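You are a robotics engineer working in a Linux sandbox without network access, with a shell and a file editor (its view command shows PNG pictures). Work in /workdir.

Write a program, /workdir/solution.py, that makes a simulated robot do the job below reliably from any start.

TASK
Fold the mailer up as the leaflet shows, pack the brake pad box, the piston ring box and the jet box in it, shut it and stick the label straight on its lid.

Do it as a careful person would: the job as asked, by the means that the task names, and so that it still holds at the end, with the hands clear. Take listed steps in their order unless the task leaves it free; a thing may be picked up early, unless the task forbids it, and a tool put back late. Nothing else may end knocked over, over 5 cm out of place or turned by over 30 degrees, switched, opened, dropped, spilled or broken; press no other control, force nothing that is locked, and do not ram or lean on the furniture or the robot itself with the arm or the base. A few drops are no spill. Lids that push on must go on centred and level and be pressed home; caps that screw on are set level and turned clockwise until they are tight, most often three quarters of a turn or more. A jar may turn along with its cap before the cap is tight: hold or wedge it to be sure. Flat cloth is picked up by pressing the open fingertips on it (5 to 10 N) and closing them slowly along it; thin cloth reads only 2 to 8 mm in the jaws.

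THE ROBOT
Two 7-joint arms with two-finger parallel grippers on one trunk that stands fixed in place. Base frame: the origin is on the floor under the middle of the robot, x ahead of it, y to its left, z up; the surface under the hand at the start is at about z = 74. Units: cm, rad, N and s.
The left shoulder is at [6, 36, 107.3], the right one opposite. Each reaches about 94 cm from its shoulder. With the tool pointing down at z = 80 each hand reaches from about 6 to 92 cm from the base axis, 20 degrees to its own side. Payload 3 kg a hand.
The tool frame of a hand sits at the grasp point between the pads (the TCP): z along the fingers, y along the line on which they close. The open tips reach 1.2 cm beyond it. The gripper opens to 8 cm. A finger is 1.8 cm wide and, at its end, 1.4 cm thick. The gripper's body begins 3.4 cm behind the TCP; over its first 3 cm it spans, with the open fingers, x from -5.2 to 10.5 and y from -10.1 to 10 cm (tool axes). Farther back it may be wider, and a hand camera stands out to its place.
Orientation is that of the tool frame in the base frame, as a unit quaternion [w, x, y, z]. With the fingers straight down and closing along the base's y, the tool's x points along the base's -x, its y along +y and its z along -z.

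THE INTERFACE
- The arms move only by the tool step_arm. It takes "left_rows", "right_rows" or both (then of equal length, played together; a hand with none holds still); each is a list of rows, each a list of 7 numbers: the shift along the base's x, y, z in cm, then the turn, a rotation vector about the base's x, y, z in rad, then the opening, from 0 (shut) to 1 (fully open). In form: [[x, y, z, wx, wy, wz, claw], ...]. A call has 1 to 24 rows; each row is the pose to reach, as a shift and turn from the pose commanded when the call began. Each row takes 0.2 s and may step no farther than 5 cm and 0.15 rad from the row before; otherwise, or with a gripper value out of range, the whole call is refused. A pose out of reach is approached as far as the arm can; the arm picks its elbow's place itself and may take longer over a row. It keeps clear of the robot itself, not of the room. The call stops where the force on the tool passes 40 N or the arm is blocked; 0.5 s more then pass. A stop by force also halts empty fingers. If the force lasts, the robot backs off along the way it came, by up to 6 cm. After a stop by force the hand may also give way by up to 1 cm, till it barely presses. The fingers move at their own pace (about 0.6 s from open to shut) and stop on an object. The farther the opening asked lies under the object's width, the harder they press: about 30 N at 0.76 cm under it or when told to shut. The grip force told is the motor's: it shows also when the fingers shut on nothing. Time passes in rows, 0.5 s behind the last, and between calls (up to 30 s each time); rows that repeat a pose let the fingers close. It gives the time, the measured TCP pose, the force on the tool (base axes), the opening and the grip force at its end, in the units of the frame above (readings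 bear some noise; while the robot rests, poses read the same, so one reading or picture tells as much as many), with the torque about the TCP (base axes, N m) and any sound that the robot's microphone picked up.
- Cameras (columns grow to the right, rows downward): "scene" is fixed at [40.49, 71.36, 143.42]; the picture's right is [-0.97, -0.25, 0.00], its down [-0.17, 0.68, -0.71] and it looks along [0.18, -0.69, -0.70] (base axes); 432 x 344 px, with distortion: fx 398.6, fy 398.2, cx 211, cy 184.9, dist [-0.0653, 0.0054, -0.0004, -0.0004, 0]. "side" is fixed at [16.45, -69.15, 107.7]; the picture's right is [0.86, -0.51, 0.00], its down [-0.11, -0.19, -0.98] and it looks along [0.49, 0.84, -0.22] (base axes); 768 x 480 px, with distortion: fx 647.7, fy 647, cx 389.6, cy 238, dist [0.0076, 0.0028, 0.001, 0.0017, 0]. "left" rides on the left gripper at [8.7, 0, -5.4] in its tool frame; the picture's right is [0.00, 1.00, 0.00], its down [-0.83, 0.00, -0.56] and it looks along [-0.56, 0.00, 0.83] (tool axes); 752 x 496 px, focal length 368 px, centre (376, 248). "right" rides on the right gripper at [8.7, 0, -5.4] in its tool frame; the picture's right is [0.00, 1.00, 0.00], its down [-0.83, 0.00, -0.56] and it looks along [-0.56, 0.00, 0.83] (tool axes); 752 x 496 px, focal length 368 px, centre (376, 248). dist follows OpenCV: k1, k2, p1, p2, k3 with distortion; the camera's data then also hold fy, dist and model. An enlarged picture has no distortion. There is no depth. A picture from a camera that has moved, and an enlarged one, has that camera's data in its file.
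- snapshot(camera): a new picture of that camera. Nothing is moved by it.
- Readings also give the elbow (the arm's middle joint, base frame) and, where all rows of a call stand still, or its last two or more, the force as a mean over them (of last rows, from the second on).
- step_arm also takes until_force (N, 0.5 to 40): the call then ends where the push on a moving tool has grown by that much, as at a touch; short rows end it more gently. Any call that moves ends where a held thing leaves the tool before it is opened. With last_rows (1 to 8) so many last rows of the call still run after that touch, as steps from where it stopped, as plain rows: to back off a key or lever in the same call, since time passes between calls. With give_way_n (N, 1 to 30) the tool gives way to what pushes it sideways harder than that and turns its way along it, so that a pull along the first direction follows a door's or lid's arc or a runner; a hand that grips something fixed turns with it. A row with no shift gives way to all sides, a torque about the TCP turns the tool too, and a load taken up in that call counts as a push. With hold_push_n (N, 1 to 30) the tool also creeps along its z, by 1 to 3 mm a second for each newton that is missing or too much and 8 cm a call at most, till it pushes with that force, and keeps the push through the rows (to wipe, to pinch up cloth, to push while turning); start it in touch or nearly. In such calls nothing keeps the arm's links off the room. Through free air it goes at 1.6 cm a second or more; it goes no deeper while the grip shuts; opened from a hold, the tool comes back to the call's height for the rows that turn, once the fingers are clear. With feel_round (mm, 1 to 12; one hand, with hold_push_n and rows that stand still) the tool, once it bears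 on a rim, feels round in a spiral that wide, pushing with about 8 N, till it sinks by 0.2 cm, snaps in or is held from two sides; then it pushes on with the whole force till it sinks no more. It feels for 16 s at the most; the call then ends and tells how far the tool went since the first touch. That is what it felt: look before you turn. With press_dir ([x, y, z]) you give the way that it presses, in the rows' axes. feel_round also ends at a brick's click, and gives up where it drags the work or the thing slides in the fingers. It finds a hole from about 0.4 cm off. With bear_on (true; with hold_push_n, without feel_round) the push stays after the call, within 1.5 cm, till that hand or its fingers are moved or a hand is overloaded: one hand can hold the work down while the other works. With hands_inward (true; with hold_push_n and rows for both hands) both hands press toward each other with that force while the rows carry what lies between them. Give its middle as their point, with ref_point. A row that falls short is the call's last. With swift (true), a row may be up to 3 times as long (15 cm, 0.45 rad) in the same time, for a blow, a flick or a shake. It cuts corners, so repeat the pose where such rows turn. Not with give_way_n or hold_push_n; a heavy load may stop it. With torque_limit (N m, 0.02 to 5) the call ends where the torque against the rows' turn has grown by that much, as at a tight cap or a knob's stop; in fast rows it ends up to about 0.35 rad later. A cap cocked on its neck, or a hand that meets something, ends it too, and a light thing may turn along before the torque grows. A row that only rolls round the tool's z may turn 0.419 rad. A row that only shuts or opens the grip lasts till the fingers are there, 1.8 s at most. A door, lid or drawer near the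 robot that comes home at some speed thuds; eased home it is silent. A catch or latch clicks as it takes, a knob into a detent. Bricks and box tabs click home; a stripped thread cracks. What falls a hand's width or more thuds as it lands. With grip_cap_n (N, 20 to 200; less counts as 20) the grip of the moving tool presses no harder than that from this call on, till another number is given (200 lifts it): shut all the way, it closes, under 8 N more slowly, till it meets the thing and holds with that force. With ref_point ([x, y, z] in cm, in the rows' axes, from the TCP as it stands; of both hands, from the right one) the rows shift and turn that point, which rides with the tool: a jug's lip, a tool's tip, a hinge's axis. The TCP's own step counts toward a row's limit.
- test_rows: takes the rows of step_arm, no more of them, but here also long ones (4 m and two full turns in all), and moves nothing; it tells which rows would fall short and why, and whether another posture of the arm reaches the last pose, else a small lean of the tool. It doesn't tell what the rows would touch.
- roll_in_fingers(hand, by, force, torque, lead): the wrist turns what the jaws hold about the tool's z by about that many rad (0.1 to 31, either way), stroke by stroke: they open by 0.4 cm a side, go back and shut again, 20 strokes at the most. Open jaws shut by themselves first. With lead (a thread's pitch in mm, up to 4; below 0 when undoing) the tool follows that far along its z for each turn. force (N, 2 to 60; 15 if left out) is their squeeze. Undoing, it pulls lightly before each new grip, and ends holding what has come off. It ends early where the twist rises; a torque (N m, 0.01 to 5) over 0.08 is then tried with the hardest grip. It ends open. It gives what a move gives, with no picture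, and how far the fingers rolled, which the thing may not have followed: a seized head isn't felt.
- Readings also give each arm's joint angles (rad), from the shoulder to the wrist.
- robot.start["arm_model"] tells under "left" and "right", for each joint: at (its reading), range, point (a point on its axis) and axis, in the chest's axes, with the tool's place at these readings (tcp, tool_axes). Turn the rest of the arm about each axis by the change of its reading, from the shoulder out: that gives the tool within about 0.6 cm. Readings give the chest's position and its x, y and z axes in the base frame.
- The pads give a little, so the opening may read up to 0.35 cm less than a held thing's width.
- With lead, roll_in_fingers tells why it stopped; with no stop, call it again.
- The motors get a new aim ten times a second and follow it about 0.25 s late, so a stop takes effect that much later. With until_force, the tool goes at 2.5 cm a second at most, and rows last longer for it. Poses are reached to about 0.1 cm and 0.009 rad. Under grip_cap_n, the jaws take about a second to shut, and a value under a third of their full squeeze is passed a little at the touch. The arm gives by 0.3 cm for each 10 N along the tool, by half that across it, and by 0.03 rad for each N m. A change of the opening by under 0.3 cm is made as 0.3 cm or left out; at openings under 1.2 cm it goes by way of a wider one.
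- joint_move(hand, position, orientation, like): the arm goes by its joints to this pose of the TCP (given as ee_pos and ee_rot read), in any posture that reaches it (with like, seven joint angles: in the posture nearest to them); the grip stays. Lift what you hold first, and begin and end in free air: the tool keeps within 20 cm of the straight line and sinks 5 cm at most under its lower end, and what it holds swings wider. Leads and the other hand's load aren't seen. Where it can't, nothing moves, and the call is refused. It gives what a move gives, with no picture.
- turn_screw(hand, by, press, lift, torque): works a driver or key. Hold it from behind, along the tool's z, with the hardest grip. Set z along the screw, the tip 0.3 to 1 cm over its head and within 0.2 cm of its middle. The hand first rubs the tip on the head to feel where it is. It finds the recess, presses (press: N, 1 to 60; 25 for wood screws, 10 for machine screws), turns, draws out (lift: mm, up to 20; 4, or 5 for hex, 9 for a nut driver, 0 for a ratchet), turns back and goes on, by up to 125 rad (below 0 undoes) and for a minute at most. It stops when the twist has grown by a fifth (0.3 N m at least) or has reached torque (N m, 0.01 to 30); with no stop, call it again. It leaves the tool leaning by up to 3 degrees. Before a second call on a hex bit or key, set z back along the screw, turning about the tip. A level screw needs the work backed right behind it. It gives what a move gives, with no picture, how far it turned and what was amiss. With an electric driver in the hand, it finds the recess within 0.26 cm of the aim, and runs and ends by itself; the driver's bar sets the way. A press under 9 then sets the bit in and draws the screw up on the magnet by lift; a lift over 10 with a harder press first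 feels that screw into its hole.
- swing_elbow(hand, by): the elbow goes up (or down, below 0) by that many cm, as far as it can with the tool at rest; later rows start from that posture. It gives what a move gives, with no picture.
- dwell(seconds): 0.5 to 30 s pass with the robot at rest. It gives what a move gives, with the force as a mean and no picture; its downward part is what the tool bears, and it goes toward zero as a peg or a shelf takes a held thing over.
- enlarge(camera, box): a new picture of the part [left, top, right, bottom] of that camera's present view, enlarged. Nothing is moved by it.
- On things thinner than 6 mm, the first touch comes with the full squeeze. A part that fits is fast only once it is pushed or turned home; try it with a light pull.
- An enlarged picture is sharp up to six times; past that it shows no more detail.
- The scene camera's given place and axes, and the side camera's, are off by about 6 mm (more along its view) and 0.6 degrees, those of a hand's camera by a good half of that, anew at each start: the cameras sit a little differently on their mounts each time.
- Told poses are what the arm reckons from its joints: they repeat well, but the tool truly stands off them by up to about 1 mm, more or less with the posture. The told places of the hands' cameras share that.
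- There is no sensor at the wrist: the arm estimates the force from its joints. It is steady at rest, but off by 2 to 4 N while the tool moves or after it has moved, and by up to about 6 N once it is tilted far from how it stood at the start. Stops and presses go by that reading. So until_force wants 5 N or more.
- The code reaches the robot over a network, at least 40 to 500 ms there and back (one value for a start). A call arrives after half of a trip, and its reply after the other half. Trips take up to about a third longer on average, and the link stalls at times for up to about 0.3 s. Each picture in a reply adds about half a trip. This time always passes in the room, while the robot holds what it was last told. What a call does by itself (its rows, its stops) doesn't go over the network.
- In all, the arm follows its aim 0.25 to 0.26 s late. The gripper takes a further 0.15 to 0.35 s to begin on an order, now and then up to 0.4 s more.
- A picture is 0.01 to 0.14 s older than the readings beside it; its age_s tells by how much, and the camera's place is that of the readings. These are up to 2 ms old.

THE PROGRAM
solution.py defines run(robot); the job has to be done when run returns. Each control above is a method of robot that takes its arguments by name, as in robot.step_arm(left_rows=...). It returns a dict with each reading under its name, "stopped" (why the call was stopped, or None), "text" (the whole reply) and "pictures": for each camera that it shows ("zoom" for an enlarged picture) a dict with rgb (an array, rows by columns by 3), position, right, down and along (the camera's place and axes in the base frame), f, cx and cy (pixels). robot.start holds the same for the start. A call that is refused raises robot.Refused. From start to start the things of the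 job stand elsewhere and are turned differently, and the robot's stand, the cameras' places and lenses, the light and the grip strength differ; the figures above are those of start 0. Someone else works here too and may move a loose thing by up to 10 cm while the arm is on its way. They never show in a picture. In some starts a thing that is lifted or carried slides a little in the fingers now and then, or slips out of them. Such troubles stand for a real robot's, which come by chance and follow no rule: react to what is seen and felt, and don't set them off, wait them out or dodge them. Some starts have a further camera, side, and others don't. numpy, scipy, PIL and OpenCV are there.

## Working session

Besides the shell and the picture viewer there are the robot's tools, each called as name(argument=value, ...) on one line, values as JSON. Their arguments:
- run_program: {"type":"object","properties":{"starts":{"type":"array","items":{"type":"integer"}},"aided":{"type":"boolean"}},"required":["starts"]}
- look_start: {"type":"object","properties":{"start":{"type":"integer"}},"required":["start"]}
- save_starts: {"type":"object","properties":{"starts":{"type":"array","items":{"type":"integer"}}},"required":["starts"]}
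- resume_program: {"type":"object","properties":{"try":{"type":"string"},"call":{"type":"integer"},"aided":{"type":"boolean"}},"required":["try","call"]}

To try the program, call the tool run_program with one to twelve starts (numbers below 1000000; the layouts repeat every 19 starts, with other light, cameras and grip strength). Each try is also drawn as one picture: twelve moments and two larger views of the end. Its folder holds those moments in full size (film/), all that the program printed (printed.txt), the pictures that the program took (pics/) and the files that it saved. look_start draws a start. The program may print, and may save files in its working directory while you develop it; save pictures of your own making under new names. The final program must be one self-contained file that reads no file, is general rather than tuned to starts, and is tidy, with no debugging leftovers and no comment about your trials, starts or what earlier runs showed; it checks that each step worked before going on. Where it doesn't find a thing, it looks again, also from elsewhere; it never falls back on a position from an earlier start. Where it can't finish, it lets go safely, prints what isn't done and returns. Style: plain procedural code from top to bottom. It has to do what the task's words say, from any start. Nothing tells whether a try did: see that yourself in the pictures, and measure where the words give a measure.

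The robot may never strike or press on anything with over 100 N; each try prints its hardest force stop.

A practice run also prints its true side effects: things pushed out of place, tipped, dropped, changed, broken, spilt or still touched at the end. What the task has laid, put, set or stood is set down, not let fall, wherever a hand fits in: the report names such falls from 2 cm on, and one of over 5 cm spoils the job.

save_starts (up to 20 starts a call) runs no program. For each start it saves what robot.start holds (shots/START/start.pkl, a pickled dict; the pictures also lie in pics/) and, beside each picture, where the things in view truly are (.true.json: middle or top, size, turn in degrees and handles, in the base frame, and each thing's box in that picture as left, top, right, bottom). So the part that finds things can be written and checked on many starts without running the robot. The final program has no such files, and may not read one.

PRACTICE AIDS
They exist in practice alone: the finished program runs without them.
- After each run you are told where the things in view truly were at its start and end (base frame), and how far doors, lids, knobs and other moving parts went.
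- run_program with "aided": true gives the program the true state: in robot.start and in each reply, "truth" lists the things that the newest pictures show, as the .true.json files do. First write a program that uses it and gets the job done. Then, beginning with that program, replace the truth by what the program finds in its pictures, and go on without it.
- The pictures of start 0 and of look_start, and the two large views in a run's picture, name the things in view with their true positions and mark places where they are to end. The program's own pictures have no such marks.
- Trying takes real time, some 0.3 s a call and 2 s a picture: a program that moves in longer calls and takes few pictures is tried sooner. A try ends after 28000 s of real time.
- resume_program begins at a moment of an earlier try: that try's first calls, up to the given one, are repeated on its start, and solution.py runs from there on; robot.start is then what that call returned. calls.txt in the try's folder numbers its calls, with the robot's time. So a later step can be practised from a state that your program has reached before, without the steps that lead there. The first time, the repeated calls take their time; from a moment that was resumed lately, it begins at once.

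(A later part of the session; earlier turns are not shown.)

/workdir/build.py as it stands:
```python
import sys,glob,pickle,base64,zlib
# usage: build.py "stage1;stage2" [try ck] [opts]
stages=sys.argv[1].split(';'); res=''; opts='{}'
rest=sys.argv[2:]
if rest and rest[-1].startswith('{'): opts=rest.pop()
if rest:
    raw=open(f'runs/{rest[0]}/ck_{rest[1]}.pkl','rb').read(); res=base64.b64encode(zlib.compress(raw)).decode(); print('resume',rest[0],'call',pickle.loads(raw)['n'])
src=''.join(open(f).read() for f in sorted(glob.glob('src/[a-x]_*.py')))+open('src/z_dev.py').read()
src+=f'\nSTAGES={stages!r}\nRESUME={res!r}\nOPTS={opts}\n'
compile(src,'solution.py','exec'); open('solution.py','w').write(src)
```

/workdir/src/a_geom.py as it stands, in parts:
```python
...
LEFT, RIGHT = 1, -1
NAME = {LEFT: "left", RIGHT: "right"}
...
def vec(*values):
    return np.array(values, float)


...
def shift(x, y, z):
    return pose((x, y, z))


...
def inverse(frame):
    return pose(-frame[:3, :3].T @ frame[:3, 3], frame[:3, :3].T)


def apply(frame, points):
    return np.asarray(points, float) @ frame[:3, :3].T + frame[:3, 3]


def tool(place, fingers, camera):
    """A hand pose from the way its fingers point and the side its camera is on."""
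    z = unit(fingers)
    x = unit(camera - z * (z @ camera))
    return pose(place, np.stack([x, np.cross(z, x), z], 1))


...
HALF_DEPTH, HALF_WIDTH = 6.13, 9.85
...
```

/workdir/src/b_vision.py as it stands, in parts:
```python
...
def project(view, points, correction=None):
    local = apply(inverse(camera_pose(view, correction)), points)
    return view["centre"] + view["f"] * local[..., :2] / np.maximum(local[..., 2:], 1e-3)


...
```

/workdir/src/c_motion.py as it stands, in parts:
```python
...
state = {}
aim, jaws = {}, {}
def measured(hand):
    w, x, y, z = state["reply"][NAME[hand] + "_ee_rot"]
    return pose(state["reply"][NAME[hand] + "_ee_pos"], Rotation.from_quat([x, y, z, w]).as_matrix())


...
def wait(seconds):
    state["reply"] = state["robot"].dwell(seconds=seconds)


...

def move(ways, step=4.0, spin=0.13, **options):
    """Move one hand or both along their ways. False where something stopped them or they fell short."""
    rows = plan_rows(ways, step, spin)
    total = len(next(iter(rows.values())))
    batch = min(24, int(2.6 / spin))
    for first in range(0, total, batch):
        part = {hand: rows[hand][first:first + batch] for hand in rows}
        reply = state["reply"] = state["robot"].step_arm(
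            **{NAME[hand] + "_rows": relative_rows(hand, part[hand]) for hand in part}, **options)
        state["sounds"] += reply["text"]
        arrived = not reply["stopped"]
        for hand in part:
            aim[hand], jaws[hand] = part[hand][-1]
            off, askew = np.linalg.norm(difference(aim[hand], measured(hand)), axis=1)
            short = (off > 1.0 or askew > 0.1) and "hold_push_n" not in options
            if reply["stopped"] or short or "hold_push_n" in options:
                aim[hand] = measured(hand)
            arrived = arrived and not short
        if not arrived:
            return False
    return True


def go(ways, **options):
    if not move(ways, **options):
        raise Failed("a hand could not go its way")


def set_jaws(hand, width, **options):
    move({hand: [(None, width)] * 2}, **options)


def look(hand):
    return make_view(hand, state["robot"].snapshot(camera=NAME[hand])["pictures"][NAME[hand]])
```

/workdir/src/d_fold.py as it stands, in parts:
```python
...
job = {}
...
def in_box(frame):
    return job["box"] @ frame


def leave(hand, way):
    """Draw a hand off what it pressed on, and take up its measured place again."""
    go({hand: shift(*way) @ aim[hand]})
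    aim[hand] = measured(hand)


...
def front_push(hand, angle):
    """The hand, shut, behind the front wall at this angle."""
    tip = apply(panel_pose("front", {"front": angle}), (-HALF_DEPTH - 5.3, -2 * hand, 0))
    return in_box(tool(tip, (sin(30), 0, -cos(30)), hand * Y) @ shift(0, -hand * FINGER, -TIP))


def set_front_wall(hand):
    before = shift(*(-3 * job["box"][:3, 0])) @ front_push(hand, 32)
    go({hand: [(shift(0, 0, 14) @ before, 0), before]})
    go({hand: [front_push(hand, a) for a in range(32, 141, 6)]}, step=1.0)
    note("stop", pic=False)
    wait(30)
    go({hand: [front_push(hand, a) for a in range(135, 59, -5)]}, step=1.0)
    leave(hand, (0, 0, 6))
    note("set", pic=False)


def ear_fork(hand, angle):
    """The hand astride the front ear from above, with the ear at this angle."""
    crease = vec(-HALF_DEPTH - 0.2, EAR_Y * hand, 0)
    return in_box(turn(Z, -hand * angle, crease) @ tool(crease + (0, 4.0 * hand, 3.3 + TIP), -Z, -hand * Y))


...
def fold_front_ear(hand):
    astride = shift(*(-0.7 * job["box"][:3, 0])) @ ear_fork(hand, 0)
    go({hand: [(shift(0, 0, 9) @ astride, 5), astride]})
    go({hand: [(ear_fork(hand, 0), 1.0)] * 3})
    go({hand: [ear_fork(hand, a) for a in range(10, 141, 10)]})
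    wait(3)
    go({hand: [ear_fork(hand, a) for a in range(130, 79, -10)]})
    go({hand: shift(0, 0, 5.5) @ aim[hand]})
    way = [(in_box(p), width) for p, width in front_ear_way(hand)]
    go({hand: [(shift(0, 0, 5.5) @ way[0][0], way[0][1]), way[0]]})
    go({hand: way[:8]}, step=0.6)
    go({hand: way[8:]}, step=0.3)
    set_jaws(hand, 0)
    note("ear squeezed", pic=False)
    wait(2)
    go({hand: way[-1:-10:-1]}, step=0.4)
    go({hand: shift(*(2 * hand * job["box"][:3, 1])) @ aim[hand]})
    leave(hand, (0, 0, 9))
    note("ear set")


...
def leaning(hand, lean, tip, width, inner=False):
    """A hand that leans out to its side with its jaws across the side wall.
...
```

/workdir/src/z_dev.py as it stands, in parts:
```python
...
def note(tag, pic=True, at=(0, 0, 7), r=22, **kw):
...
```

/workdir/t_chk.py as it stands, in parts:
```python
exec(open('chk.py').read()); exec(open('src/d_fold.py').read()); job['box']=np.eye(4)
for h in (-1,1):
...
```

```bash
cd /workdir && ls v pics start0/pics | head -80; ls runs | tail -12; ls runs/031_start0 | head -50; cat runs/031_start0/printed.txt
```

```text
pics:

start0/pics:
000_left.json
000_left.png
000_right.json
000_right.png
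000_scene.json
000_scene.png
000_side.json
000_side.png

v:
all_left.png
all_right.png
all_scene.png
all_side.png
f.jpg
h.png
o.png
sc.jpg
views0.jpg
views9.jpg
022_start0
023_start0
024_start0
025_start0
026_start0
027_start0
028_start0
029_start0
030_start0
031_start0
032_start0
033_start0
calls.txt
ck_148.pkl
ck_156.pkl
ck_160.pkl
ck_164.pkl
ck_166.pkl
ck_168.pkl
ck_170.pkl
ck_172.pkl
ck_175.pkl
ck_raise_side_wallRIGHT.pkl
ck_roll_side_wallRIGHT.pkl
film
film.png
m0.jpg
pics
printed.txt
solution.py
[148] fit: B=88 F=79 Lbe=172 Lfe=100 Lw=-6 lid=-8 M=[ 0.2 -0.   0.2 -0.1  0. ] | L[1 1 3] 0.49 R[-1 -1 -1] 7.97 share=1.0
[156] bent: B=88 Lbe=172 Lfe=100 Lw=-7 lid=-7 Ri=12 Ro=90 Rt=25 M=[ 0.2  0.1  0.1 -0.1  0. ] | L[-1  4  2] 0.49 R[ 1 -4  4] 7.97
[160] rest: B=88 Lbe=172 Lfe=100 Lw=-7 lid=-7 Rt=12 M=[ 0.3 -0.   0.1 -0.1  0. ] | L[0 0 2] 0.49 R[1 1 0] 0.00
[164] pushed: B=88 Lbe=172 Lw=-7 Rbe=96 Rfe=102 Ri=10 Ro=90 Rt=25 M=[ 0.3 -0.   0.2 -0.1  0. ] | L[0 1 2] 0.49 R[ 1 -3  3] 0.00
[166] opened: B=88 Lbe=172 Lw=-7 Rbe=96 Rfe=102 Ri=10 Ro=90 Rt=25 M=[ 0.2  0.1  0.1 -0.1  0. ] | L[1 2 1] 0.49 R[2 1 4] 4.57
[168] 100: B=88 Lbe=172 Lw=-6 Rbe=103 Rfe=102 Ri=25 Ro=91 Rt=70 M=[ 0.2  0.2  0.1 -0.1  0. ] | L[ 1  3 -1] 0.49 R[ 1 -3  9] 4.50
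[170] 130: B=88 Lbe=172 Lfe=100 Lw=-7 Rbe=96 Rfe=93 Ri=67 Ro=90 Rt=63 M=[ 0.2 -0.   0.1 -0.1  0. ] | L[ 0  0 -1] 0.49 R[2 0 4] 3.64
[172] 170: B=88 Lbe=172 Lfe=100 Lw=-7 Rbe=91 Rfe=89 Ri=108 Ro=89 Rt=56 M=[ 0.2 -0.   0.2 -0.1  0. ] | L[ 0  1 -1] 0.49 R[1 0 9] 1.76
[175] locked: B=88 Lbe=172 Lfe=100 Lw=-7 Rbe=90 Rfe=90 Ri=121 Ro=90 Rt=59 M=[ 0.2 -0.   0.2 -0.1  0. ] | L[-1  0 -2] 0.49 R[3 1 4] 0.88
```

View /workdir/start0/pics/000_scene.png

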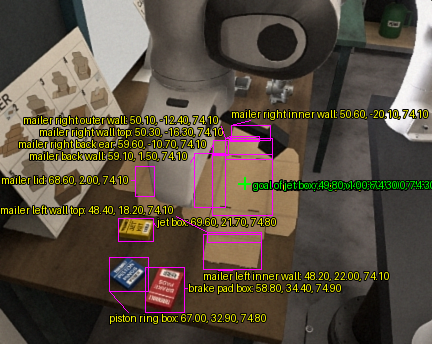

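View /workdir/runs/031_start0/m0.jpg

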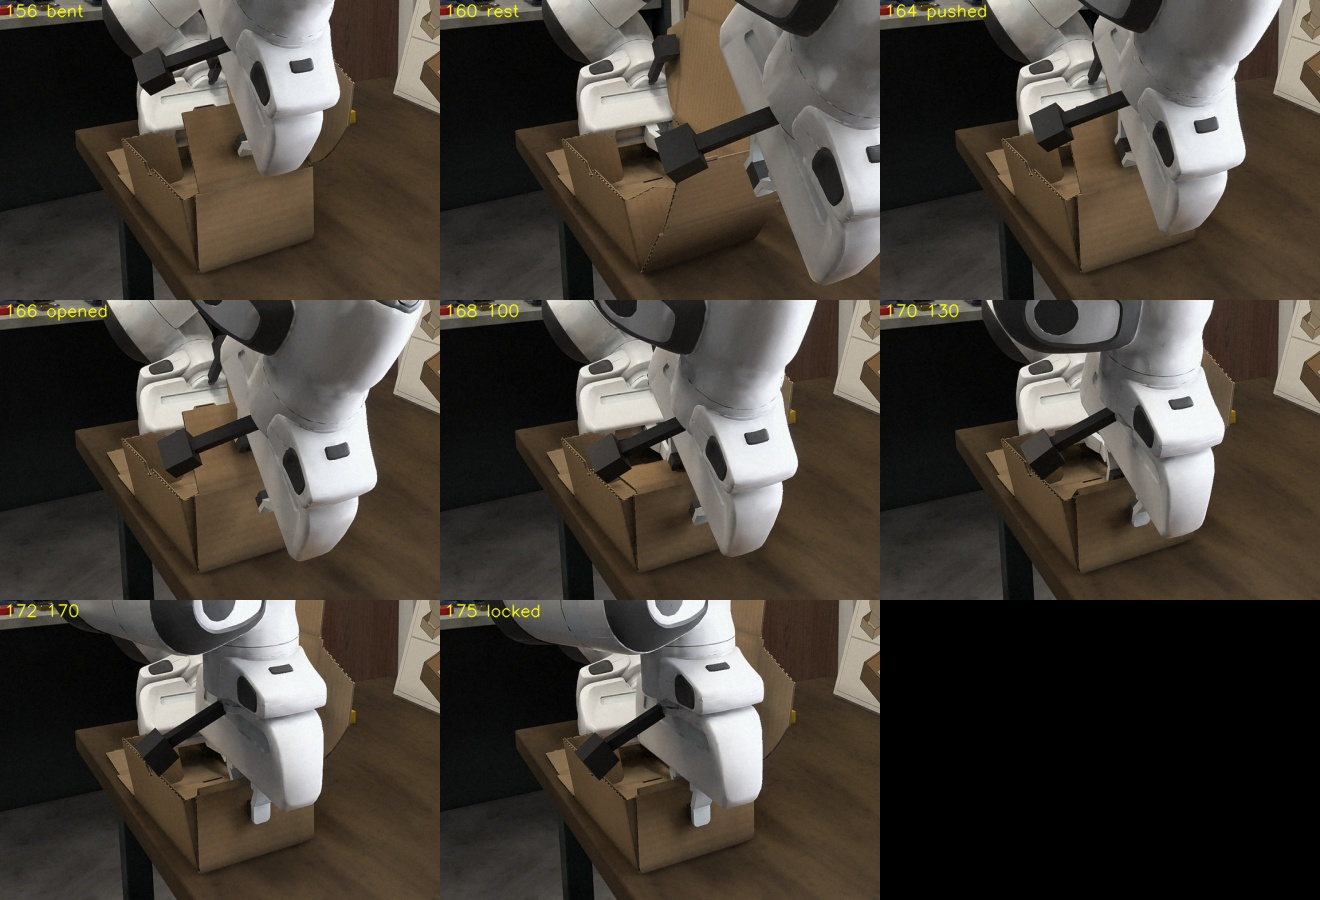

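```bash
cd /workdir && ls runs/001* runs/002* shots/0 shots/0/pics | head -80; cat shots/0/pics/*scene.true.json | head -150
```

```text
runs/002_start0:
calls.txt
film
film.png
pics
printed.txt
solution.py

shots/0:
pics
start.pkl

shots/0/pics:
000_left.json
000_left.png
000_left.true.json
000_right.json
000_right.png
000_right.true.json
000_scene.json
000_scene.png
000_scene.true.json
000_side.json
000_side.png
000_side.true.json
{"time_s": 0.0, "things": [{"name": "mailer", "centre": [49.4, 1.0, 74.1], "size": [19.6, 12.3, 0.3], "yaw": -87.0, "tilt": 0, "foot_top_z": [74.0, 74.3], "box": [212, 154, 272, 215]}, {"name": "brake pad box", "centre": [58.8, 34.4, 74.9], "size": [5.0, 7.8, 1.8], "yaw": -2.0, "tilt": 0, "foot_top_z": [74.0, 75.8], "box": [145, 267, 184, 312]}, {"name": "mailer inside", "top": [49.8, 1.0, 74.3], "size": [15.2, 9.6], "yaw": -87.0}, {"name": "piston ring box", "centre": [67.0, 32.9, 74.8], "size": [5.2, 5.2, 1.6], "yaw": -112.0, "tilt": 0, "foot_top_z": [74.0, 75.6], "box": [109, 257, 148, 291]}, {"name": "jet box", "centre": [69.6, 21.7, 74.8], "size": [4.2, 6.6, 1.7], "yaw": -85.0, "tilt": 0, "foot_top_z": [74.0, 75.7], "box": [118, 218, 153, 241]}, {"name": "label", "centre": [71.1, -24.0, 81.5], "size": [6.0, 8.5, 0.0], "yaw": -107.0, "tilt": 0, "foot_top_z": [81.4, 81.6]}, {"name": "label feeder", "centre": [75.0, -25.2, 77.7], "size": [12.0, 11.8, 7.5], "yaw": -107.0, "tilt": 0, "foot_top_z": [74.0, 81.5]}, {"name": "mailer right back ear", "centre": [59.6, -10.7, 74.1], "handles": [[59.3, -12.9, 74.1]], "moves": "turns", "axis": [-1.0, -0.06, 0.0], "pivot": [59.7, -8.0, 74.1], "now": 0.0, "shut_open": [90.0, 0.0], "box": [213, 140, 228, 155]}, {"name": "mailer right lid wing", "centre": [69.3, -9.3, 74.1], "handles": [[70.6, -12.0, 74.1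]], "moves": "turns", "axis": [-1.0, -0.06, 0.0], "pivot": [68.9, -6.7, 74.1], "now": 0.0, "shut_open": [90.0, 0.0]}, {"name": "mailer right wall top", "centre": [50.3, -16.3, 74.1], "moves": "turns", "axis": [-1.0, -0.06, 0.0], "pivot": [50.3, -15.9, 74.1], "now": 0.0, "shut_open": [90.0, 0.0], "box": [230, 136, 259, 141]}, {"name": "mailer right outer wall", "centre": [50.1, -12.4, 74.1], "moves": "turns", "axis": [-1.0, -0.06, 0.0], "pivot": [49.9, -8.9, 74.1], "now": 0.0, "shut_open": [90.0, 0.0], "box": [225, 138, 272, 159]}, {"name": "mailer right inner wall", "centre": [50.6, -20.1, 74.1], "handles": [[50.7, -22.8, 74.1]], "moves": "turns", "axis": [-1.0, -0.06, 0.0], "pivot": [50.4, -16.6, 74.1], "now": 0.0, "shut_open": [90.0, 0.0], "box": [231, 125, 270, 140]}, {"name": "mailer left inner wall", "centre": [48.2, 22.0, 74.1], "handles": [[48.1, 24.8, 74.1]], "moves": "turns", "axis": [1.0, 0.06, 0.0], "pivot": [48.4, 18.5, 74.1], "now": 0.0, "shut_open": [90.0, 0.0], "box": [203, 234, 261, 269]}, {"name": "mailer back wall", "centre": [59.1, 1.5, 74.1], "moves": "turns", "axis": [0.06, -1.0, 0.0], "pivot": [55.5, 1.3, 74.1], "now": -0.0, "shut_open": [90.0, 0.0], "box": [194, 153, 225, 207]}, {"name": "mailer left wall top", "centre": [48.4, 18.2, 74.1], "moves": "turns", "axis": [1.0, 0.06, 0.0], "pivot": [48.4, 17.9, 74.1], "now": 0.0, "shut_open": [90.0, 0.0], "box": [207, 232, 261, 242]}, {"name": "mailer lid", "centre": [68.6, 2.0, 74.1], "moves": "turns", "axis": [0.06, -1.0, 0.0], "pivot": [62.6, 1.7, 74.1], "now": -0.0, "shut_open": [90.0, 0.0], "box": [135, 166, 154, 196]}]}ls: cannot access 'runs/001*': No such file or directory
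```

```bash
cd /workdir && cat > src/x_exp.py <<'EOF'


def palm(hand):
    set_jaws(hand, 1.4)
    aim[hand] = measured(hand)
    move({hand: shift(0, 0, -1.5) @ aim[hand]}, step=0.1, until_force=8)
    note("touch", z=(inverse(job["box"]) @ measured(hand))[2, 3], pic=False)
    go({hand: shift(0, 0, -0.8) @ aim[hand]}, step=0.1)
    for k in range(6):
        wait(6)
        note("palm", z=(inverse(job["box"]) @ measured(hand))[2, 3], pic=k % 2)
        print(state["reply"]["text"][-200:] if "click" in state["reply"]["text"] else "")
        if k in (1, 3): go({hand: shift(0, 0, -0.25) @ aim[hand]}, step=0.1)
    set_jaws(hand, 0)
    note("shut")
    go({hand: [(shift(0, 0, 1.3) @ aim[hand], 1.5), (None, 3), (None, 3)]})
    go({hand: shift(0, 0, 12) @ aim[hand]})
    note("off")
EOF
python3 build.py "palm(RIGHT)" 031_start0 175
```

```text
resume 031_start0 call 175
```

resume_program(try="031_start0", call=175, aided=true)

```text
start 0: the program ran to its end; ended at 429 s after 16 calls; force stops 0; side effects: parcel back is still touched; parcel left dust is still touched; parcel left back ear is still touched; parcel right side is still touched; parcel right inner is still touched; parcel right roll is still touched; picture: runs/034_start0/film.png
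truly, at the start (base frame, cm): mailer middle [49.4, 1.0, 74.1], turned -87.0 degrees; brake pad box middle [58.8, 34.4, 74.9], turned -2.0 degrees; mailer inside top [49.8, 1.0, 74.3], turned -87.0 degrees; piston ring box middle [67.0, 32.9, 74.8], turned -112.0 degrees; jet box middle [69.6, 21.7, 74.8], turned -85.0 degrees; label middle [71.1, -24.0, 81.5], turned -107.0 degrees; label feeder middle [75.0, -25.2, 77.7], turned -107.0 degrees; mailer right back ear middle [59.6, -10.7, 74.1], turned to 0.0 degrees (shut 90.0, open 0.0); mailer right lid wing middle [69.3, -9.3, 74.1], turned to 0.0 degrees (shut 90.0, open 0.0); mailer right wall top middle [50.3, -16.3, 74.1], turned to 0.0 degrees (shut 90.0, open 0.0); mailer right outer wall middle [50.1, -12.4, 74.1], turned to 0.0 degrees (shut 90.0, open 0.0); mailer right inner wall middle [50.6, -20.1, 74.1], turned to 0.0 degrees (shut 90.0, open 0.0); mailer left inner wall middle [48.2, 22.0, 74.1], turned to 0.0 degrees (shut 90.0, open 0.0); mailer back wall middle [59.1, 1.5, 74.1], turned to -0.0 degrees (shut 90.0, open 0.0); mailer left wall top middle [48.4, 18.2, 74.1], turned to 0.0 degrees (shut 90.0, open 0.0); mailer lid middle [68.6, 2.0, 74.1], turned to -0.0 degrees (shut 90.0, open 0.0)
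truly, at the end (base frame, cm): mailer middle [43.3, 1.1, 74.2], turned -88.0 degrees; brake pad box middle [58.8, 34.4, 74.9], turned -2.0 degrees; mailer inside top [43.7, 1.1, 74.3], turned -88.0 degrees; piston ring box middle [67.0, 32.9, 74.8], turned -112.0 degrees; jet box middle [69.6, 21.7, 74.8], turned -85.0 degrees; label middle [71.1, -24.0, 81.5], turned -107.0 degrees; mailer right inner wall middle [43.7, -7.7, 78.0], turned to 100.5 degrees (shut 90.0, open 0.0); mailer right outer wall middle [43.8, -8.7, 77.7], turned to 89.5 degrees (shut 90.0, open 0.0); mailer left back ear middle [48.9, 8.1, 77.6], turned to 172.0 degrees (shut 90.0, open 0.0); mailer right wall top middle [43.7, -8.4, 81.4], turned to 72.8 degrees (shut 90.0, open 0.0); mailer right front ear middle [39.9, -8.5, 77.9], turned to 89.6 degrees (shut 90.0, open 0.0); mailer right back ear middle [47.2, -8.2, 77.7], turned to 89.5 degrees (shut 90.0, open 0.0); mailer left outer wall middle [42.8, 14.5, 74.2], turned to 0.3 degrees (shut 90.0, open 0.0); mailer back wall middle [49.6, 1.4, 77.7], turned to 88.2 degrees (shut 90.0, open 0.0); mailer left lid wing middle [50.5, 12.8, 87.2], turned to -6.8 degrees (shut 90.0, open 0.0); mailer left front ear middle [39.1, 10.0, 77.9], turned to 99.9 degrees (shut 90.0, open 0.0)
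truly, parts that move: mailer right back ear turns from 90 (shut) to 0 (open) degrees: 0 at the start, 0 to 89.9 on the way, 89.5 at the end; mailer right lid wing turns from 90 (shut) to 0 (open) degrees: 0 at the start, 0 to 0 on the way, 0 at the end; mailer right wall top turns from 90 (shut) to 0 (open) degrees: 0 at the start, 0 to 72.8 on the way, 72.8 at the end; mailer right outer wall turns from 90 (shut) to 0 (open) degrees: 0 at the start, 0 to 90.4 on the way, 89.5 at the end; mailer right inner wall turns from 90 (shut) to 0 (open) degrees: 0 at the start, 0 to 120.7 on the way, 100.5 at the end; mailer left inner wall turns from 90 (shut) to 0 (open) degrees: 0 at the start, 0 to 0 on the way, 0 at the end; mailer back wall turns from 90 (shut) to 0 (open) degrees: -0 at the start, -0 to 88.2 on the way, 88.2 at the end; mailer left wall top turns from 90 (shut) to 0 (open) degrees: 0 at the start, 0 to 0 on the way, 0 at the end
[179] touch: B=88 Lbe=172 Lfe=100 Lw=-7 Rbe=90 Rfe=90 Ri=115 Ro=90 Rt=59 M=[ 0.2 -0.1  0.2 -0.1  0. ] | L[ 0  0 -2] 0.49 R[ 1 -1  1] 1.40 z=4.27
[182] palm: B=88 Lbe=172 Lfe=100 Lw=-7 Rbe=90 Rfe=90 Ri=101 Ro=90 Rt=72 M=[ 0.2 -0.1  0.2 -0.1  0. ] | L[ 0  1 -2] 0.49 R[-2 -2 17] 1.48 z=4.14

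[184] palm: B=88 Lbe=172 Lfe=100 Lw=-7 Rbe=90 Rfe=90 Ri=101 Ro=90 Rt=72 M=[ 0.2 -0.1  0.2 -0.1  0. ] | L[ 0  1 -2] 0.49 R[-2 -2 17] 1.48 z=4.14

[187] palm: B=88 Lbe=172 Lfe=100 Lw=-7 Rbe=90 Rfe=90 Ri=101 Ro=90 Rt=73 M=[ 0.2 -0.1  0.2 -0.1  0. ] | L[ 1  2 -2] 0.49 R[-3 -3 23] 1.48 z=4.14

[189] palm: B=88 Lbe=172 Lfe=100 Lw=-7 Rbe=90 Rfe=90 Ri=101 Ro=90 Rt=73 M=[ 0.2 -0.1  0.2 -0.1  0. ] | L[ 1  2 -2] 0.49 R[-3 -3 23] 1.48 z=4.14

FAILED in palm(RIGHT) a hand could not go its way [780, 423]
[191] failed: B=88 Lbe=172 Lfe=100 Lw=-7 Rbe=90 Rfe=90 Ri=100 Ro=90 Rt=73 M=[ 0.2 -0.1  0.2 -0.1  0. ] | L[ 1  2 -3] 0.49 R[-5 -4 28] 1.48
```

```bash
cd /workdir && cat > src/x_exp.py <<'EOF'


def overfold(hand, top=156):
    go({hand: [front_push(hand, a) for a in range(142, top + 1, 2)]}, step=0.3)
    note("push", pic=True)
    for k in range(3):
        wait(10)
        note("held", pic=k == 2)
    for a in (150, 140, 125, 110):
        move({hand: front_push(hand, a)}, step=0.5)
        note("back %d" % a)
    go({hand: [front_push(hand, a) for a in range(105, 69, -5)]}, step=1.0)
    leave(hand, (0, 0, 6))
    note("set")
    wait(20)
    note("set")
EOF
python3 build.py "overfold(RIGHT)" 029_start0 69
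```

```text
resume 029_start0 call 69
```

resume_program(try="029_start0", call=69, aided=true)

```text
start 0: the program ran to its end; ended at 177 s after 22 calls; force stops 0; side effects: parcel left inner is still touched; picture: runs/035_start0/film.png
truly, at the start (base frame, cm): mailer middle [49.4, 1.0, 74.1], turned -87.0 degrees; brake pad box middle [58.8, 34.4, 74.9], turned -2.0 degrees; mailer inside top [49.8, 1.0, 74.3], turned -87.0 degrees; piston ring box middle [67.0, 32.9, 74.8], turned -112.0 degrees; jet box middle [69.6, 21.7, 74.8], turned -85.0 degrees; label middle [71.1, -24.0, 81.5], turned -107.0 degrees; label feeder middle [75.0, -25.2, 77.7], turned -107.0 degrees; mailer right back ear middle [59.6, -10.7, 74.1], turned to 0.0 degrees (shut 90.0, open 0.0); mailer right lid wing middle [69.3, -9.3, 74.1], turned to 0.0 degrees (shut 90.0, open 0.0); mailer right wall top middle [50.3, -16.3, 74.1], turned to 0.0 degrees (shut 90.0, open 0.0); mailer right outer wall middle [50.1, -12.4, 74.1], turned to 0.0 degrees (shut 90.0, open 0.0); mailer right inner wall middle [50.6, -20.1, 74.1], turned to 0.0 degrees (shut 90.0, open 0.0); mailer left inner wall middle [48.2, 22.0, 74.1], turned to 0.0 degrees (shut 90.0, open 0.0); mailer back wall middle [59.1, 1.5, 74.1], turned to -0.0 degrees (shut 90.0, open 0.0); mailer left wall top middle [48.4, 18.2, 74.1], turned to 0.0 degrees (shut 90.0, open 0.0); mailer lid middle [68.6, 2.0, 74.1], turned to -0.0 degrees (shut 90.0, open 0.0)
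truly, at the end (base frame, cm): mailer middle [43.3, 1.5, 74.2], turned -90.0 degrees; brake pad box middle [58.8, 34.4, 74.9], turned -2.0 degrees; mailer inside top [43.7, 1.5, 74.3], turned -90.0 degrees; piston ring box middle [67.0, 32.9, 74.8], turned -112.0 degrees; jet box middle [69.6, 21.7, 74.8], turned -85.0 degrees; label middle [71.1, -24.0, 81.5], turned -107.0 degrees; mailer left inner wall middle [43.3, 22.6, 74.1], turned to 0.3 degrees (shut 90.0, open 0.0); mailer left wall top middle [43.3, 18.8, 74.1], turned to -0.3 degrees (shut 90.0, open 0.0); mailer left outer wall middle [43.3, 14.9, 74.2], turned to 0.0 degrees (shut 90.0, open 0.0); mailer front wall middle [37.1, 1.5, 77.7], turned to 88.7 degrees (shut 90.0, open 0.0); mailer left back ear middle [51.0, 13.8, 77.2], turned to 0.6 degrees (shut 90.0, open 0.0); mailer left front ear middle [36.4, 13.7, 77.6], turned to -13.9 degrees (shut 90.0, open 0.0); mailer right front ear middle [36.4, -10.7, 77.6], turned to -13.9 degrees (shut 90.0, open 0.0); mailer left lid wing middle [55.4, 12.9, 85.8], turned to 0.6 degrees (shut 90.0, open 0.0); mailer back wall middle [51.1, 1.5, 77.3], turned to 62.8 degrees (shut 90.0, open 0.0); mailer right outer wall middle [43.3, -11.9, 74.1], turned to -0.0 degrees (shut 90.0, open 0.0)
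truly, parts that move: mailer right back ear turns from 90 (shut) to 0 (open) degrees: 0 at the start, 0 to 0 on the way, 0 at the end; mailer right lid wing turns from 90 (shut) to 0 (open) degrees: 0 at the start, 0 to 0 on the way, 0 at the end; mailer right wall top turns from 90 (shut) to 0 (open) degrees: 0 at the start, 0 to 0 on the way, 0 at the end; mailer right outer wall turns from 90 (shut) to 0 (open) degrees: 0 at the start, 0 to 0 on the way, -0 at the end; mailer right inner wall turns from 90 (shut) to 0 (open) degrees: 0 at the start, 0 to 0 on the way, 0 at the end; mailer left inner wall turns from 90 (shut) to 0 (open) degrees: 0 at the start, 0 to 0.3 on the way, 0.3 at the end; mailer back wall turns from 90 (shut) to 0 (open) degrees: -0 at the start, -0 to 62.8 on the way, 62.8 at the end; mailer left wall top turns from 90 (shut) to 0 (open) degrees: 0 at the start, -0.3 to 0 on the way, -0.3 at the end
[72] push: B=63 F=144 Lfe=-14 Rfe=-14 M=[ 0.2 -0.1  0.1  0.3  0. ] | L[-2  0 22] 6.98 R[-8 -5 22] 0.00
[74] held: B=63 F=148 Lfe=-28 Rfe=-28 M=[ 0.2 -0.1  0.1  0.3  0. ] | L[-3  0 22] 6.98 R[-4 -3 15] 0.00
[76] held: B=63 F=148 Lfe=-28 Rfe=-28 M=[ 0.2 -0.1  0.1  0.3  0. ] | L[-3  0 22] 6.98 R[-4 -3 15] 0.00
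[78] held: B=63 F=148 Lfe=-29 Rfe=-29 M=[ 0.2 -0.1  0.1  0.3  0. ] | L[-3  0 22] 6.98 R[-4 -3 15] 0.00
[80] back 150: B=63 F=146 Lfe=-26 Rfe=-26 M=[ 0.2 -0.1  0.1  0.3  0. ] | L[-2  1 22] 6.98 R[0 0 8] 0.00
[82] back 140: B=63 F=137 Lfe=-14 Rfe=-14 M=[ 0.2 -0.1  0.1  0.3  0. ] | L[-2  1 22] 6.98 R[1 1 5] 0.00
[84] back 125: B=63 F=121 Lfe=-14 Rfe=-14 M=[ 0.2 -0.1  0.2  0.3  0. ] | L[-1  1 22] 6.98 R[-1 -1  0] 0.00
[86] back 110: B=63 F=107 Lfe=-14 Rfe=-14 M=[ 0.2 -0.1  0.1  0.3  0. ] | L[-2  0 22] 6.98 R[1 0 1] 0.00
[89] set: B=63 F=89 Lfe=-14 Rfe=-14 M=[ 0.2 -0.1  0.2  0.3  0. ] | L[-1  1 21] 6.98 R[-1  0  0] 0.00
[91] set: B=63 F=89 Lfe=-14 Rfe=-14 M=[ 0.2 -0.1  0.2  0.3  0. ] | L[-1  1 22] 6.98 R[-1  1  0] 0.00
```

```bash
cd /workdir && python3 - <<'EOF'
import re
s=open('src/d_fold.py').read()
old=s[s.index("    go({hand: [front_push(hand, a) for a in range(32, 141, 6)]}"):s.index("def ear_fork")]
new='''    go({hand: [front_push(hand, a) for a in range(32, 141, 6)]}, step=1.0)
    go({hand: [front_push(hand, a) for a in range(142, 159, 2)]}, step=0.3)
    wait(28)
    note("stop", pic=False)
    go({hand: [front_push(hand, a) for a in range(155, 69, -5)]}, step=0.8)
    leave(hand, (0, 0, 6))
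    note("set", pic=False)


'''
s=s.replace(old,new)
s=s.replace("astride = shift(*(-0.7 * job[\"box\"][:3, 0])) @ ear_fork(hand, 0)","astride = shift(*(-0.9 * job[\"box\"][:3, 0])) @ ear_fork(hand, 0)")
open('src/d_fold.py','w').write(s)
EOF
cat > src/x_exp.py <<'EOF'


def rel(hand):
    go({hand: [(None, 1.5), (None, 3), (None, 3)]})
    go({hand: shift(0, 0, 12) @ aim[hand]})
    note("off")
EOF
python3 build.py "fold_ears;raise_side_wall(RIGHT);roll_side_wall(RIGHT);rel(RIGHT)" 018_start0 crease_back_wall
```

```text
resume 018_start0 call 60
```

resume_program(try="018_start0", call=60, aided=true)

```text
start 0: the program ran to its end; ended at 115 s after 10 calls; force stops 0; side effects: parcel front is still touched; parcel left inner is still touched; picture: runs/036_start0/film.png
truly, at the start (base frame, cm): mailer middle [49.4, 1.0, 74.1], turned -87.0 degrees; brake pad box middle [58.8, 34.4, 74.9], turned -2.0 degrees; mailer inside top [49.8, 1.0, 74.3], turned -87.0 degrees; piston ring box middle [67.0, 32.9, 74.8], turned -112.0 degrees; jet box middle [69.6, 21.7, 74.8], turned -85.0 degrees; label middle [71.1, -24.0, 81.5], turned -107.0 degrees; label feeder middle [75.0, -25.2, 77.7], turned -107.0 degrees; mailer right back ear middle [59.6, -10.7, 74.1], turned to 0.0 degrees (shut 90.0, open 0.0); mailer right lid wing middle [69.3, -9.3, 74.1], turned to 0.0 degrees (shut 90.0, open 0.0); mailer right wall top middle [50.3, -16.3, 74.1], turned to 0.0 degrees (shut 90.0, open 0.0); mailer right outer wall middle [50.1, -12.4, 74.1], turned to 0.0 degrees (shut 90.0, open 0.0); mailer right inner wall middle [50.6, -20.1, 74.1], turned to 0.0 degrees (shut 90.0, open 0.0); mailer left inner wall middle [48.2, 22.0,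 74.1], turned to 0.0 degrees (shut 90.0, open 0.0); mailer back wall middle [59.1, 1.5, 74.1], turned to -0.0 degrees (shut 90.0, open 0.0); mailer left wall top middle [48.4, 18.2, 74.1], turned to 0.0 degrees (shut 90.0, open 0.0); mailer lid middle [68.6, 2.0, 74.1], turned to -0.0 degrees (shut 90.0, open 0.0)
truly, at the end (base frame, cm): mailer middle [43.3, 1.5, 74.1], turned -90.0 degrees; brake pad box middle [58.8, 34.4, 74.9], turned -2.0 degrees; mailer inside top [43.7, 1.5, 74.3], turned -90.0 degrees; piston ring box middle [67.0, 32.9, 74.8], turned -112.0 degrees; jet box middle [69.6, 21.7, 74.8], turned -85.0 degrees; label middle [71.1, -24.0, 81.5], turned -107.0 degrees; mailer left inner wall middle [43.2, 22.6, 74.1], turned to 0.3 degrees (shut 90.0, open 0.0); mailer front wall middle [40.0, 1.5, 76.2], turned to 145.0 degrees (shut 90.0, open 0.0); mailer left wall top middle [43.3, 18.8, 74.1], turned to -0.3 degrees (shut 90.0, open 0.0); mailer left outer wall middle [43.3, 14.9, 74.2], turned to 0.0 degrees (shut 90.0, open 0.0); mailer left front ear middle [39.5, 13.7, 76.7], turned to -16.2 degrees (shut 90.0, open 0.0); mailer left back ear middle [50.9, 13.8, 77.2], turned to 0.6 degrees (shut 90.0, open 0.0); mailer back wall middle [51.1, 1.5, 77.3], turned to 62.8 degrees (shut 90.0, open 0.0); mailer right front ear middle [39.5, -10.6, 76.7], turned to -16.2 degrees (shut 90.0, open 0.0); mailer right outer wall middle [43.3, -11.9, 74.1], turned to -0.0 degrees (shut 90.0, open 0.0); mailer left lid wing middle [55.4, 12.9, 85.8], turned to 0.6 degrees (shut 90.0, open 0.0)
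truly, parts that move: mailer right back ear turns from 90 (shut) to 0 (open) degrees: 0 at the start, 0 to 0.6 on the way, 0.6 at the end; mailer right lid wing turns from 90 (shut) to 0 (open) degrees: 0 at the start, 0 to 1.2 on the way, 1.2 at the end; mailer right wall top turns from 90 (shut) to 0 (open) degrees: 0 at the start, 0 to 0.1 on the way, 0.1 at the end; mailer right outer wall turns from 90 (shut) to 0 (open) degrees: 0 at the start, 0 to 0.1 on the way, -0 at the end; mailer right inner wall turns from 90 (shut) to 0 (open) degrees: 0 at the start, 0 to 0 on the way, 0 at the end; mailer left inner wall turns from 90 (shut) to 0 (open) degrees: 0 at the start, 0 to 0.3 on the way, 0.3 at the end; mailer back wall turns from 90 (shut) to 0 (open) degrees: -0 at the start, -0 to 62.8 on the way, 62.8 at the end; mailer left wall top turns from 90 (shut) to 0 (open) degrees: 0 at the start, -0.3 to 0.2 on the way, -0.3 at the end
FAILED in fold_ears a hand could not go its way [682, 583, 423]
[70] failed: B=63 F=145 Lfe=-16 Rfe=-16 M=[ 0.2 -0.1  0.1  0.3  0. ] | L[-2  0 22] 6.98 R[-9 -5 24] 0.00
```

```bash
cd /workdir && python3 - <<'EOF'
s=open('src/c_motion.py').read()
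s=s.replace("def move(ways, step=4.0, spin=0.13, **options):","def move(ways, step=4.0, spin=0.13, slack=1.2, **options):")
s=s.replace("short = (off > 1.0 or askew > 0.1)","short = (off > slack or askew > slack / 10)")
open('src/c_motion.py','w').write(s)
s=open('src/d_fold.py').read()
s=s.replace("range(142, 159, 2)]}, step=0.3)","range(142, 159, 2)]}, step=0.3, slack=2.5)")
s+='''

def let_go_of_wall(hand):
    go({hand: [(None, 1.5), (None, 3.5), (None, 3.5)]})
    go({hand: shift(0, 0, 9) @ aim[hand]})
    aim[hand] = measured(hand)
    note("off")


def hold_front_wall(hand):
    grip = in_box(tool((-HALF_DEPTH - 0.1, 7.0 * hand, 5.4), -Z, hand * Y))
    go({hand: [(shift(0, 0, 8) @ grip, 4), grip]})
    go({hand: [(None, 1.3)] * 3})
    set_jaws(hand, 0)
    note("held")
'''
open('src/d_fold.py','w').write(s)
EOF
: > src/x_exp.py
python3 build.py "fold_ears;raise_side_wall(RIGHT);roll_side_wall(RIGHT);let_go_of_wall(RIGHT);hold_front_wall(RIGHT);release_back_wall(LEFT);raise_side_wall(LEFT);roll_side_wall(LEFT);let_go_of_wall(LEFT)" 018_start0 crease_back_wall
```

```text
resume 018_start0 call 60
```

resume_program(try="018_start0", call=60, aided=true)

```text
start 0: the program ran to its end; ended at 476 s after 153 calls; force stops 1, the hardest at 48 N; side effects: parcel front is still touched; parcel left side is still touched; parcel left inner is still touched; picture: runs/037_start0/film.png
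truly, at the start (base frame, cm): mailer middle [49.4, 1.0, 74.1], turned -87.0 degrees; brake pad box middle [58.8, 34.4, 74.9], turned -2.0 degrees; mailer inside top [49.8, 1.0, 74.3], turned -87.0 degrees; piston ring box middle [67.0, 32.9, 74.8], turned -112.0 degrees; jet box middle [69.6, 21.7, 74.8], turned -85.0 degrees; label middle [71.1, -24.0, 81.5], turned -107.0 degrees; label feeder middle [75.0, -25.2, 77.7], turned -107.0 degrees; mailer right back ear middle [59.6, -10.7, 74.1], turned to 0.0 degrees (shut 90.0, open 0.0); mailer right lid wing middle [69.3, -9.3, 74.1], turned to 0.0 degrees (shut 90.0, open 0.0); mailer right wall top middle [50.3, -16.3, 74.1], turned to 0.0 degrees (shut 90.0, open 0.0); mailer right outer wall middle [50.1, -12.4, 74.1], turned to 0.0 degrees (shut 90.0, open 0.0); mailer right inner wall middle [50.6, -20.1, 74.1], turned to 0.0 degrees (shut 90.0, open 0.0); mailer left inner wall middle [48.2, 22.0, 74.1], turned to 0.0 degrees (shut 90.0, open 0.0); mailer back wall middle [59.1, 1.5, 74.1], turned to -0.0 degrees (shut 90.0, open 0.0); mailer left wall top middle [48.4, 18.2, 74.1], turned to 0.0 degrees (shut 90.0, open 0.0); mailer lid middle [68.6, 2.0, 74.1], turned to -0.0 degrees (shut 90.0, open 0.0)
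truly, at the end (base frame, cm): mailer middle [43.3, 0.9, 74.2], turned -89.0 degrees; brake pad box middle [58.8, 34.4, 74.9], turned -2.0 degrees; mailer inside top [43.7, 0.9, 74.3], turned -89.0 degrees; piston ring box middle [67.0, 32.9, 74.8], turned -112.0 degrees; jet box middle [69.6, 21.7, 74.8], turned -85.0 degrees; label middle [71.1, -24.0, 81.5], turned -107.0 degrees; mailer left wall top middle [43.2, 10.7, 81.6], turned to 18.0 degrees (shut 90.0, open 0.0); mailer left inner wall middle [43.3, 7.6, 80.0], turned to 105.6 degrees (shut 90.0, open 0.0); mailer left outer wall middle [43.2, 10.7, 77.7], turned to 89.5 degrees (shut 90.0, open 0.0); mailer right front ear middle [40.0, -8.7, 77.6], turned to 88.7 degrees (shut 90.0, open 0.0); mailer left front ear middle [39.8, 9.9, 77.6], turned to 99.5 degrees (shut 90.0, open 0.0); mailer left back ear middle [48.1, 10.4, 78.4], turned to 89.3 degrees (shut 90.0, open 0.0); mailer front wall middle [37.1, 0.8, 77.7], turned to 89.4 degrees (shut 90.0, open 0.0); mailer right inner wall middle [43.4, -11.6, 82.1], turned to 37.9 degrees (shut 90.0, open 0.0); mailer right outer wall middle [43.4, -11.6, 76.6], turned to 42.6 degrees (shut 90.0, open 0.0); mailer right wall top middle [43.5, -14.1, 79.3], turned to 55.0 degrees (shut 90.0, open 0.0)
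truly, parts that move: mailer right back ear turns from 90 (shut) to 0 (open) degrees: 0 at the start, 0 to 172 on the way, 89.3 at the end; mailer right lid wing turns from 90 (shut) to 0 (open) degrees: 0 at the start, -5.4 to 1.2 on the way, -0.8 at the end; mailer right wall top turns from 90 (shut) to 0 (open) degrees: 0 at the start, -0.4 to 98.2 on the way, 55 at the end; mailer right outer wall turns from 90 (shut) to 0 (open) degrees: 0 at the start, -0.6 to 90.5 on the way, 42.6 at the end; mailer right inner wall turns from 90 (shut) to 0 (open) degrees: 0 at the start, 0 to 67.5 on the way, 37.9 at the end; mailer left inner wall turns from 90 (shut) to 0 (open) degrees: 0 at the start, 0 to 105.6 on the way, 105.6 at the end; mailer back wall turns from 90 (shut) to 0 (open) degrees: -0 at the start, -0 to 88.8 on the way, 68.5 at the end; mailer left wall top turns from 90 (shut) to 0 (open) degrees: 0 at the start, -0.3 to 45.4 on the way, 18 at the end
 B=88 Lbe=172 Lfe=99 Rbe=96 Rfe=102 Ri=10 Ro=90 Rt=24 M=[0.1 0.  0.1 0.1 0. ] | L[ 1  3 -2] 0.50 R[ 1 -1  4] 4.52
[168] 100: B=88 Lbe=172 Lfe=99 Lw=-6 Rbe=98 Rfe=102 Ri=9 Ro=90 Rt=86 M=[0.2 0.  0.2 0.1 0. ] | L[ 1  2 -2] 0.50 R[ 1 -1  3] 4.63
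[170] 130: B=88 Lbe=172 Lfe=99 Lw=-7 Rbe=94 Rfe=91 Ri=38 Ro=88 Rt=90 M=[ 0.1 -0.1  0.2  0.1  0. ] | L[ 0  2 -2] 0.49 R[2 1 3] 3.65
[172] 170: B=88 Lbe=172 Lfe=99 Lw=-7 Rbe=90 Rfe=90 Ri=64 Ro=89 Rt=98 M=[ 0.1 -0.2  0.1  0.1  0. ] | L[ 0 -1 -2] 0.49 R[2 3 6] 1.89
[175] locked: B=88 Lbe=172 Lfe=99 Lw=-7 Rbe=90 Rfe=90 Ri=68 Ro=89 Rt=95 M=[ 0.1 -0.2  0.1  0.1  0. ] | L[ 0 -2 -1] 0.49 R[2 6 9] 1.85
[178] off: B=88 Lbe=172 Lfe=99 Lw=-7 Rbe=89 Rfe=89 Ri=38 Rt=55 M=[ 0.2 -0.1  0.2  1.1  0. ] | L[ 2  1 -1] 0.49 R[1 0 0] 3.55
[182] held: B=88 F=89 Lbe=172 Lfe=99 Lw=-7 Rfe=89 Ri=45 Ro=43 Rt=66 M=[ 0.  -0.2  0.2  0.1  0. ] | L[-1 -2 -2] 0.49 R[4 1 1] 0.29
[185] released: B=70 F=90 Lbe=104 Lfe=99 Rbe=89 Rfe=89 Ri=38 Ro=42 Rt=55 M=[-0.1 -0.2  0.2 -0.9  0. ] | L[ 1  1 -2] 5.54 R[2 0 1] 0.29
[189] fit: B=70 F=90 Lfe=99 Rbe=89 Rfe=89 Ri=38 Ro=42 Rt=55 M=[0.1 0.  0.2 0.7 0. ] | L[ 3  1 -3] 7.99 R[2 0 0] 0.29 share=1.0
[197] bent: F=90 Lfe=99 Li=13 Lo=91 Lt=22 Rbe=89 Rfe=89 Ri=38 Ro=42 Rt=55 M=[ 0.3 -0.2  0.2 -0.3  0. ] | L[-2  3  1] 7.99 R[ 1 -3  1] 0.29
[201] rest: B=68 F=90 Lo=50 Lt=11 Rbe=89 Rfe=89 Ri=38 Ro=42 Rt=55 M=[ 0.2 -0.1  0.2 -0.3  0. ] | L[ 1 -1 -2] 0.00 R[ 2 -1  1] 0.29
[205] pushed: F=90 Lbe=104 Lfe=99 Li=10 Lo=91 Lt=24 Rfe=89 Ri=38 Ro=42 Rt=55 M=[ 0.2 -0.1  0.2 -0.3  0. ] | L[0 4 1] 0.00 R[ 1 -3 -2] 0.29
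[207] opened: F=90 Lbe=104 Lfe=100 Li=10 Lo=91 Lt=24 Rfe=89 Ri=38 Ro=42 Rt=55 M=[ 0.2 -0.1  0.2 -0.3  0. ] | L[0 0 2] 4.57 R[ 2 -1  0] 0.29
[209] 100: F=90 Lbe=102 Lfe=111 Li=51 Lo=91 Lt=45 Rfe=89 Ri=38 Ro=42 Rt=55 M=[ 0.2 -0.2  0.2 -0.3  0. ] | L[1 4 9] 4.72 R[ 2 -3  0] 0.29
[211] 130: F=90 Lbe=91 Lfe=100 Li=105 Lo=90 Lt=18 Rfe=89 Ri=38 Ro=42 Rt=55 M=[ 0.2 -0.2  0.2 -0.3  0. ] | L[-2 -1 17] 3.73 R[ 2 -2 -1] 0.29
  #212 stopped in row 7 (left hand): the force on the tool passed its limit at 48 N (the readings are from  stops so far: 1, the hardest at 48 N stopped in row 7 (left hand): the force on the tool passed its limit at 48 N (the readings are from after the stop); the commanded pose is now the measured one
FAILED in roll_side_wall(LEFT) a hand could not go its way [764, 423]
[213] failed: F=90 Lbe=89 Lfe=100 Li=106 Lo=90 Lt=18 Rfe=89 Ri=38 Ro=43 Rt=55 M=[ 0.3 -0.2  0.2 -0.3  0. ] | L[-1  0  8] 3.20 R[ 2 -4  0] 0.29
```

```bash
cd /workdir && cat > src/x_exp.py <<'EOF'


def peek(hand, at, r, name):
    v = look(hand); u = project(v, apply(job["box"], at)); d = np.linalg.norm(apply(job["box"], at) - v["told"][:3, 3]); s = r * v["f"] / d
    o = state["robot"].enlarge(camera=NAME[hand], box=[int(max(0, u[0] - s)), int(max(0, u[1] - s * .66)), int(min(752, u[0] + s)), int(min(496, u[1] + s * .66))])
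    cv2.imwrite(name + ".jpg", np.hstack([cv2.resize(v["rgb"][:, :, ::-1].astype(np.uint8), (752, 496)), cv2.resize(np.ascontiguousarray(o["pictures"]["zoom"]["rgb"][:, :, ::-1]), (752, 496))]))


def probe(hand):
    peek(LEFT, (0, -8, 0.5), 7, "p1")
    for lean, w in ((10, 1.9), (20, 1.9), (20, 1.5), (20, 1.2), (10, 1.0), (0, 0.9), (0, 0)):
        tip = vec(0, 10.0 * hand, 3.5)
        move({hand: [leaning(hand, lean, tip, w)] * 2}, spin=0.05)
        note("lean %d %.1f" % (lean, w), pic=False)
    peek(LEFT, (0, -8, 0.5), 7, "p2")
EOF
python3 build.py "probe(RIGHT)" 037_start0 175
```

```text
resume 037_start0 call 175
```

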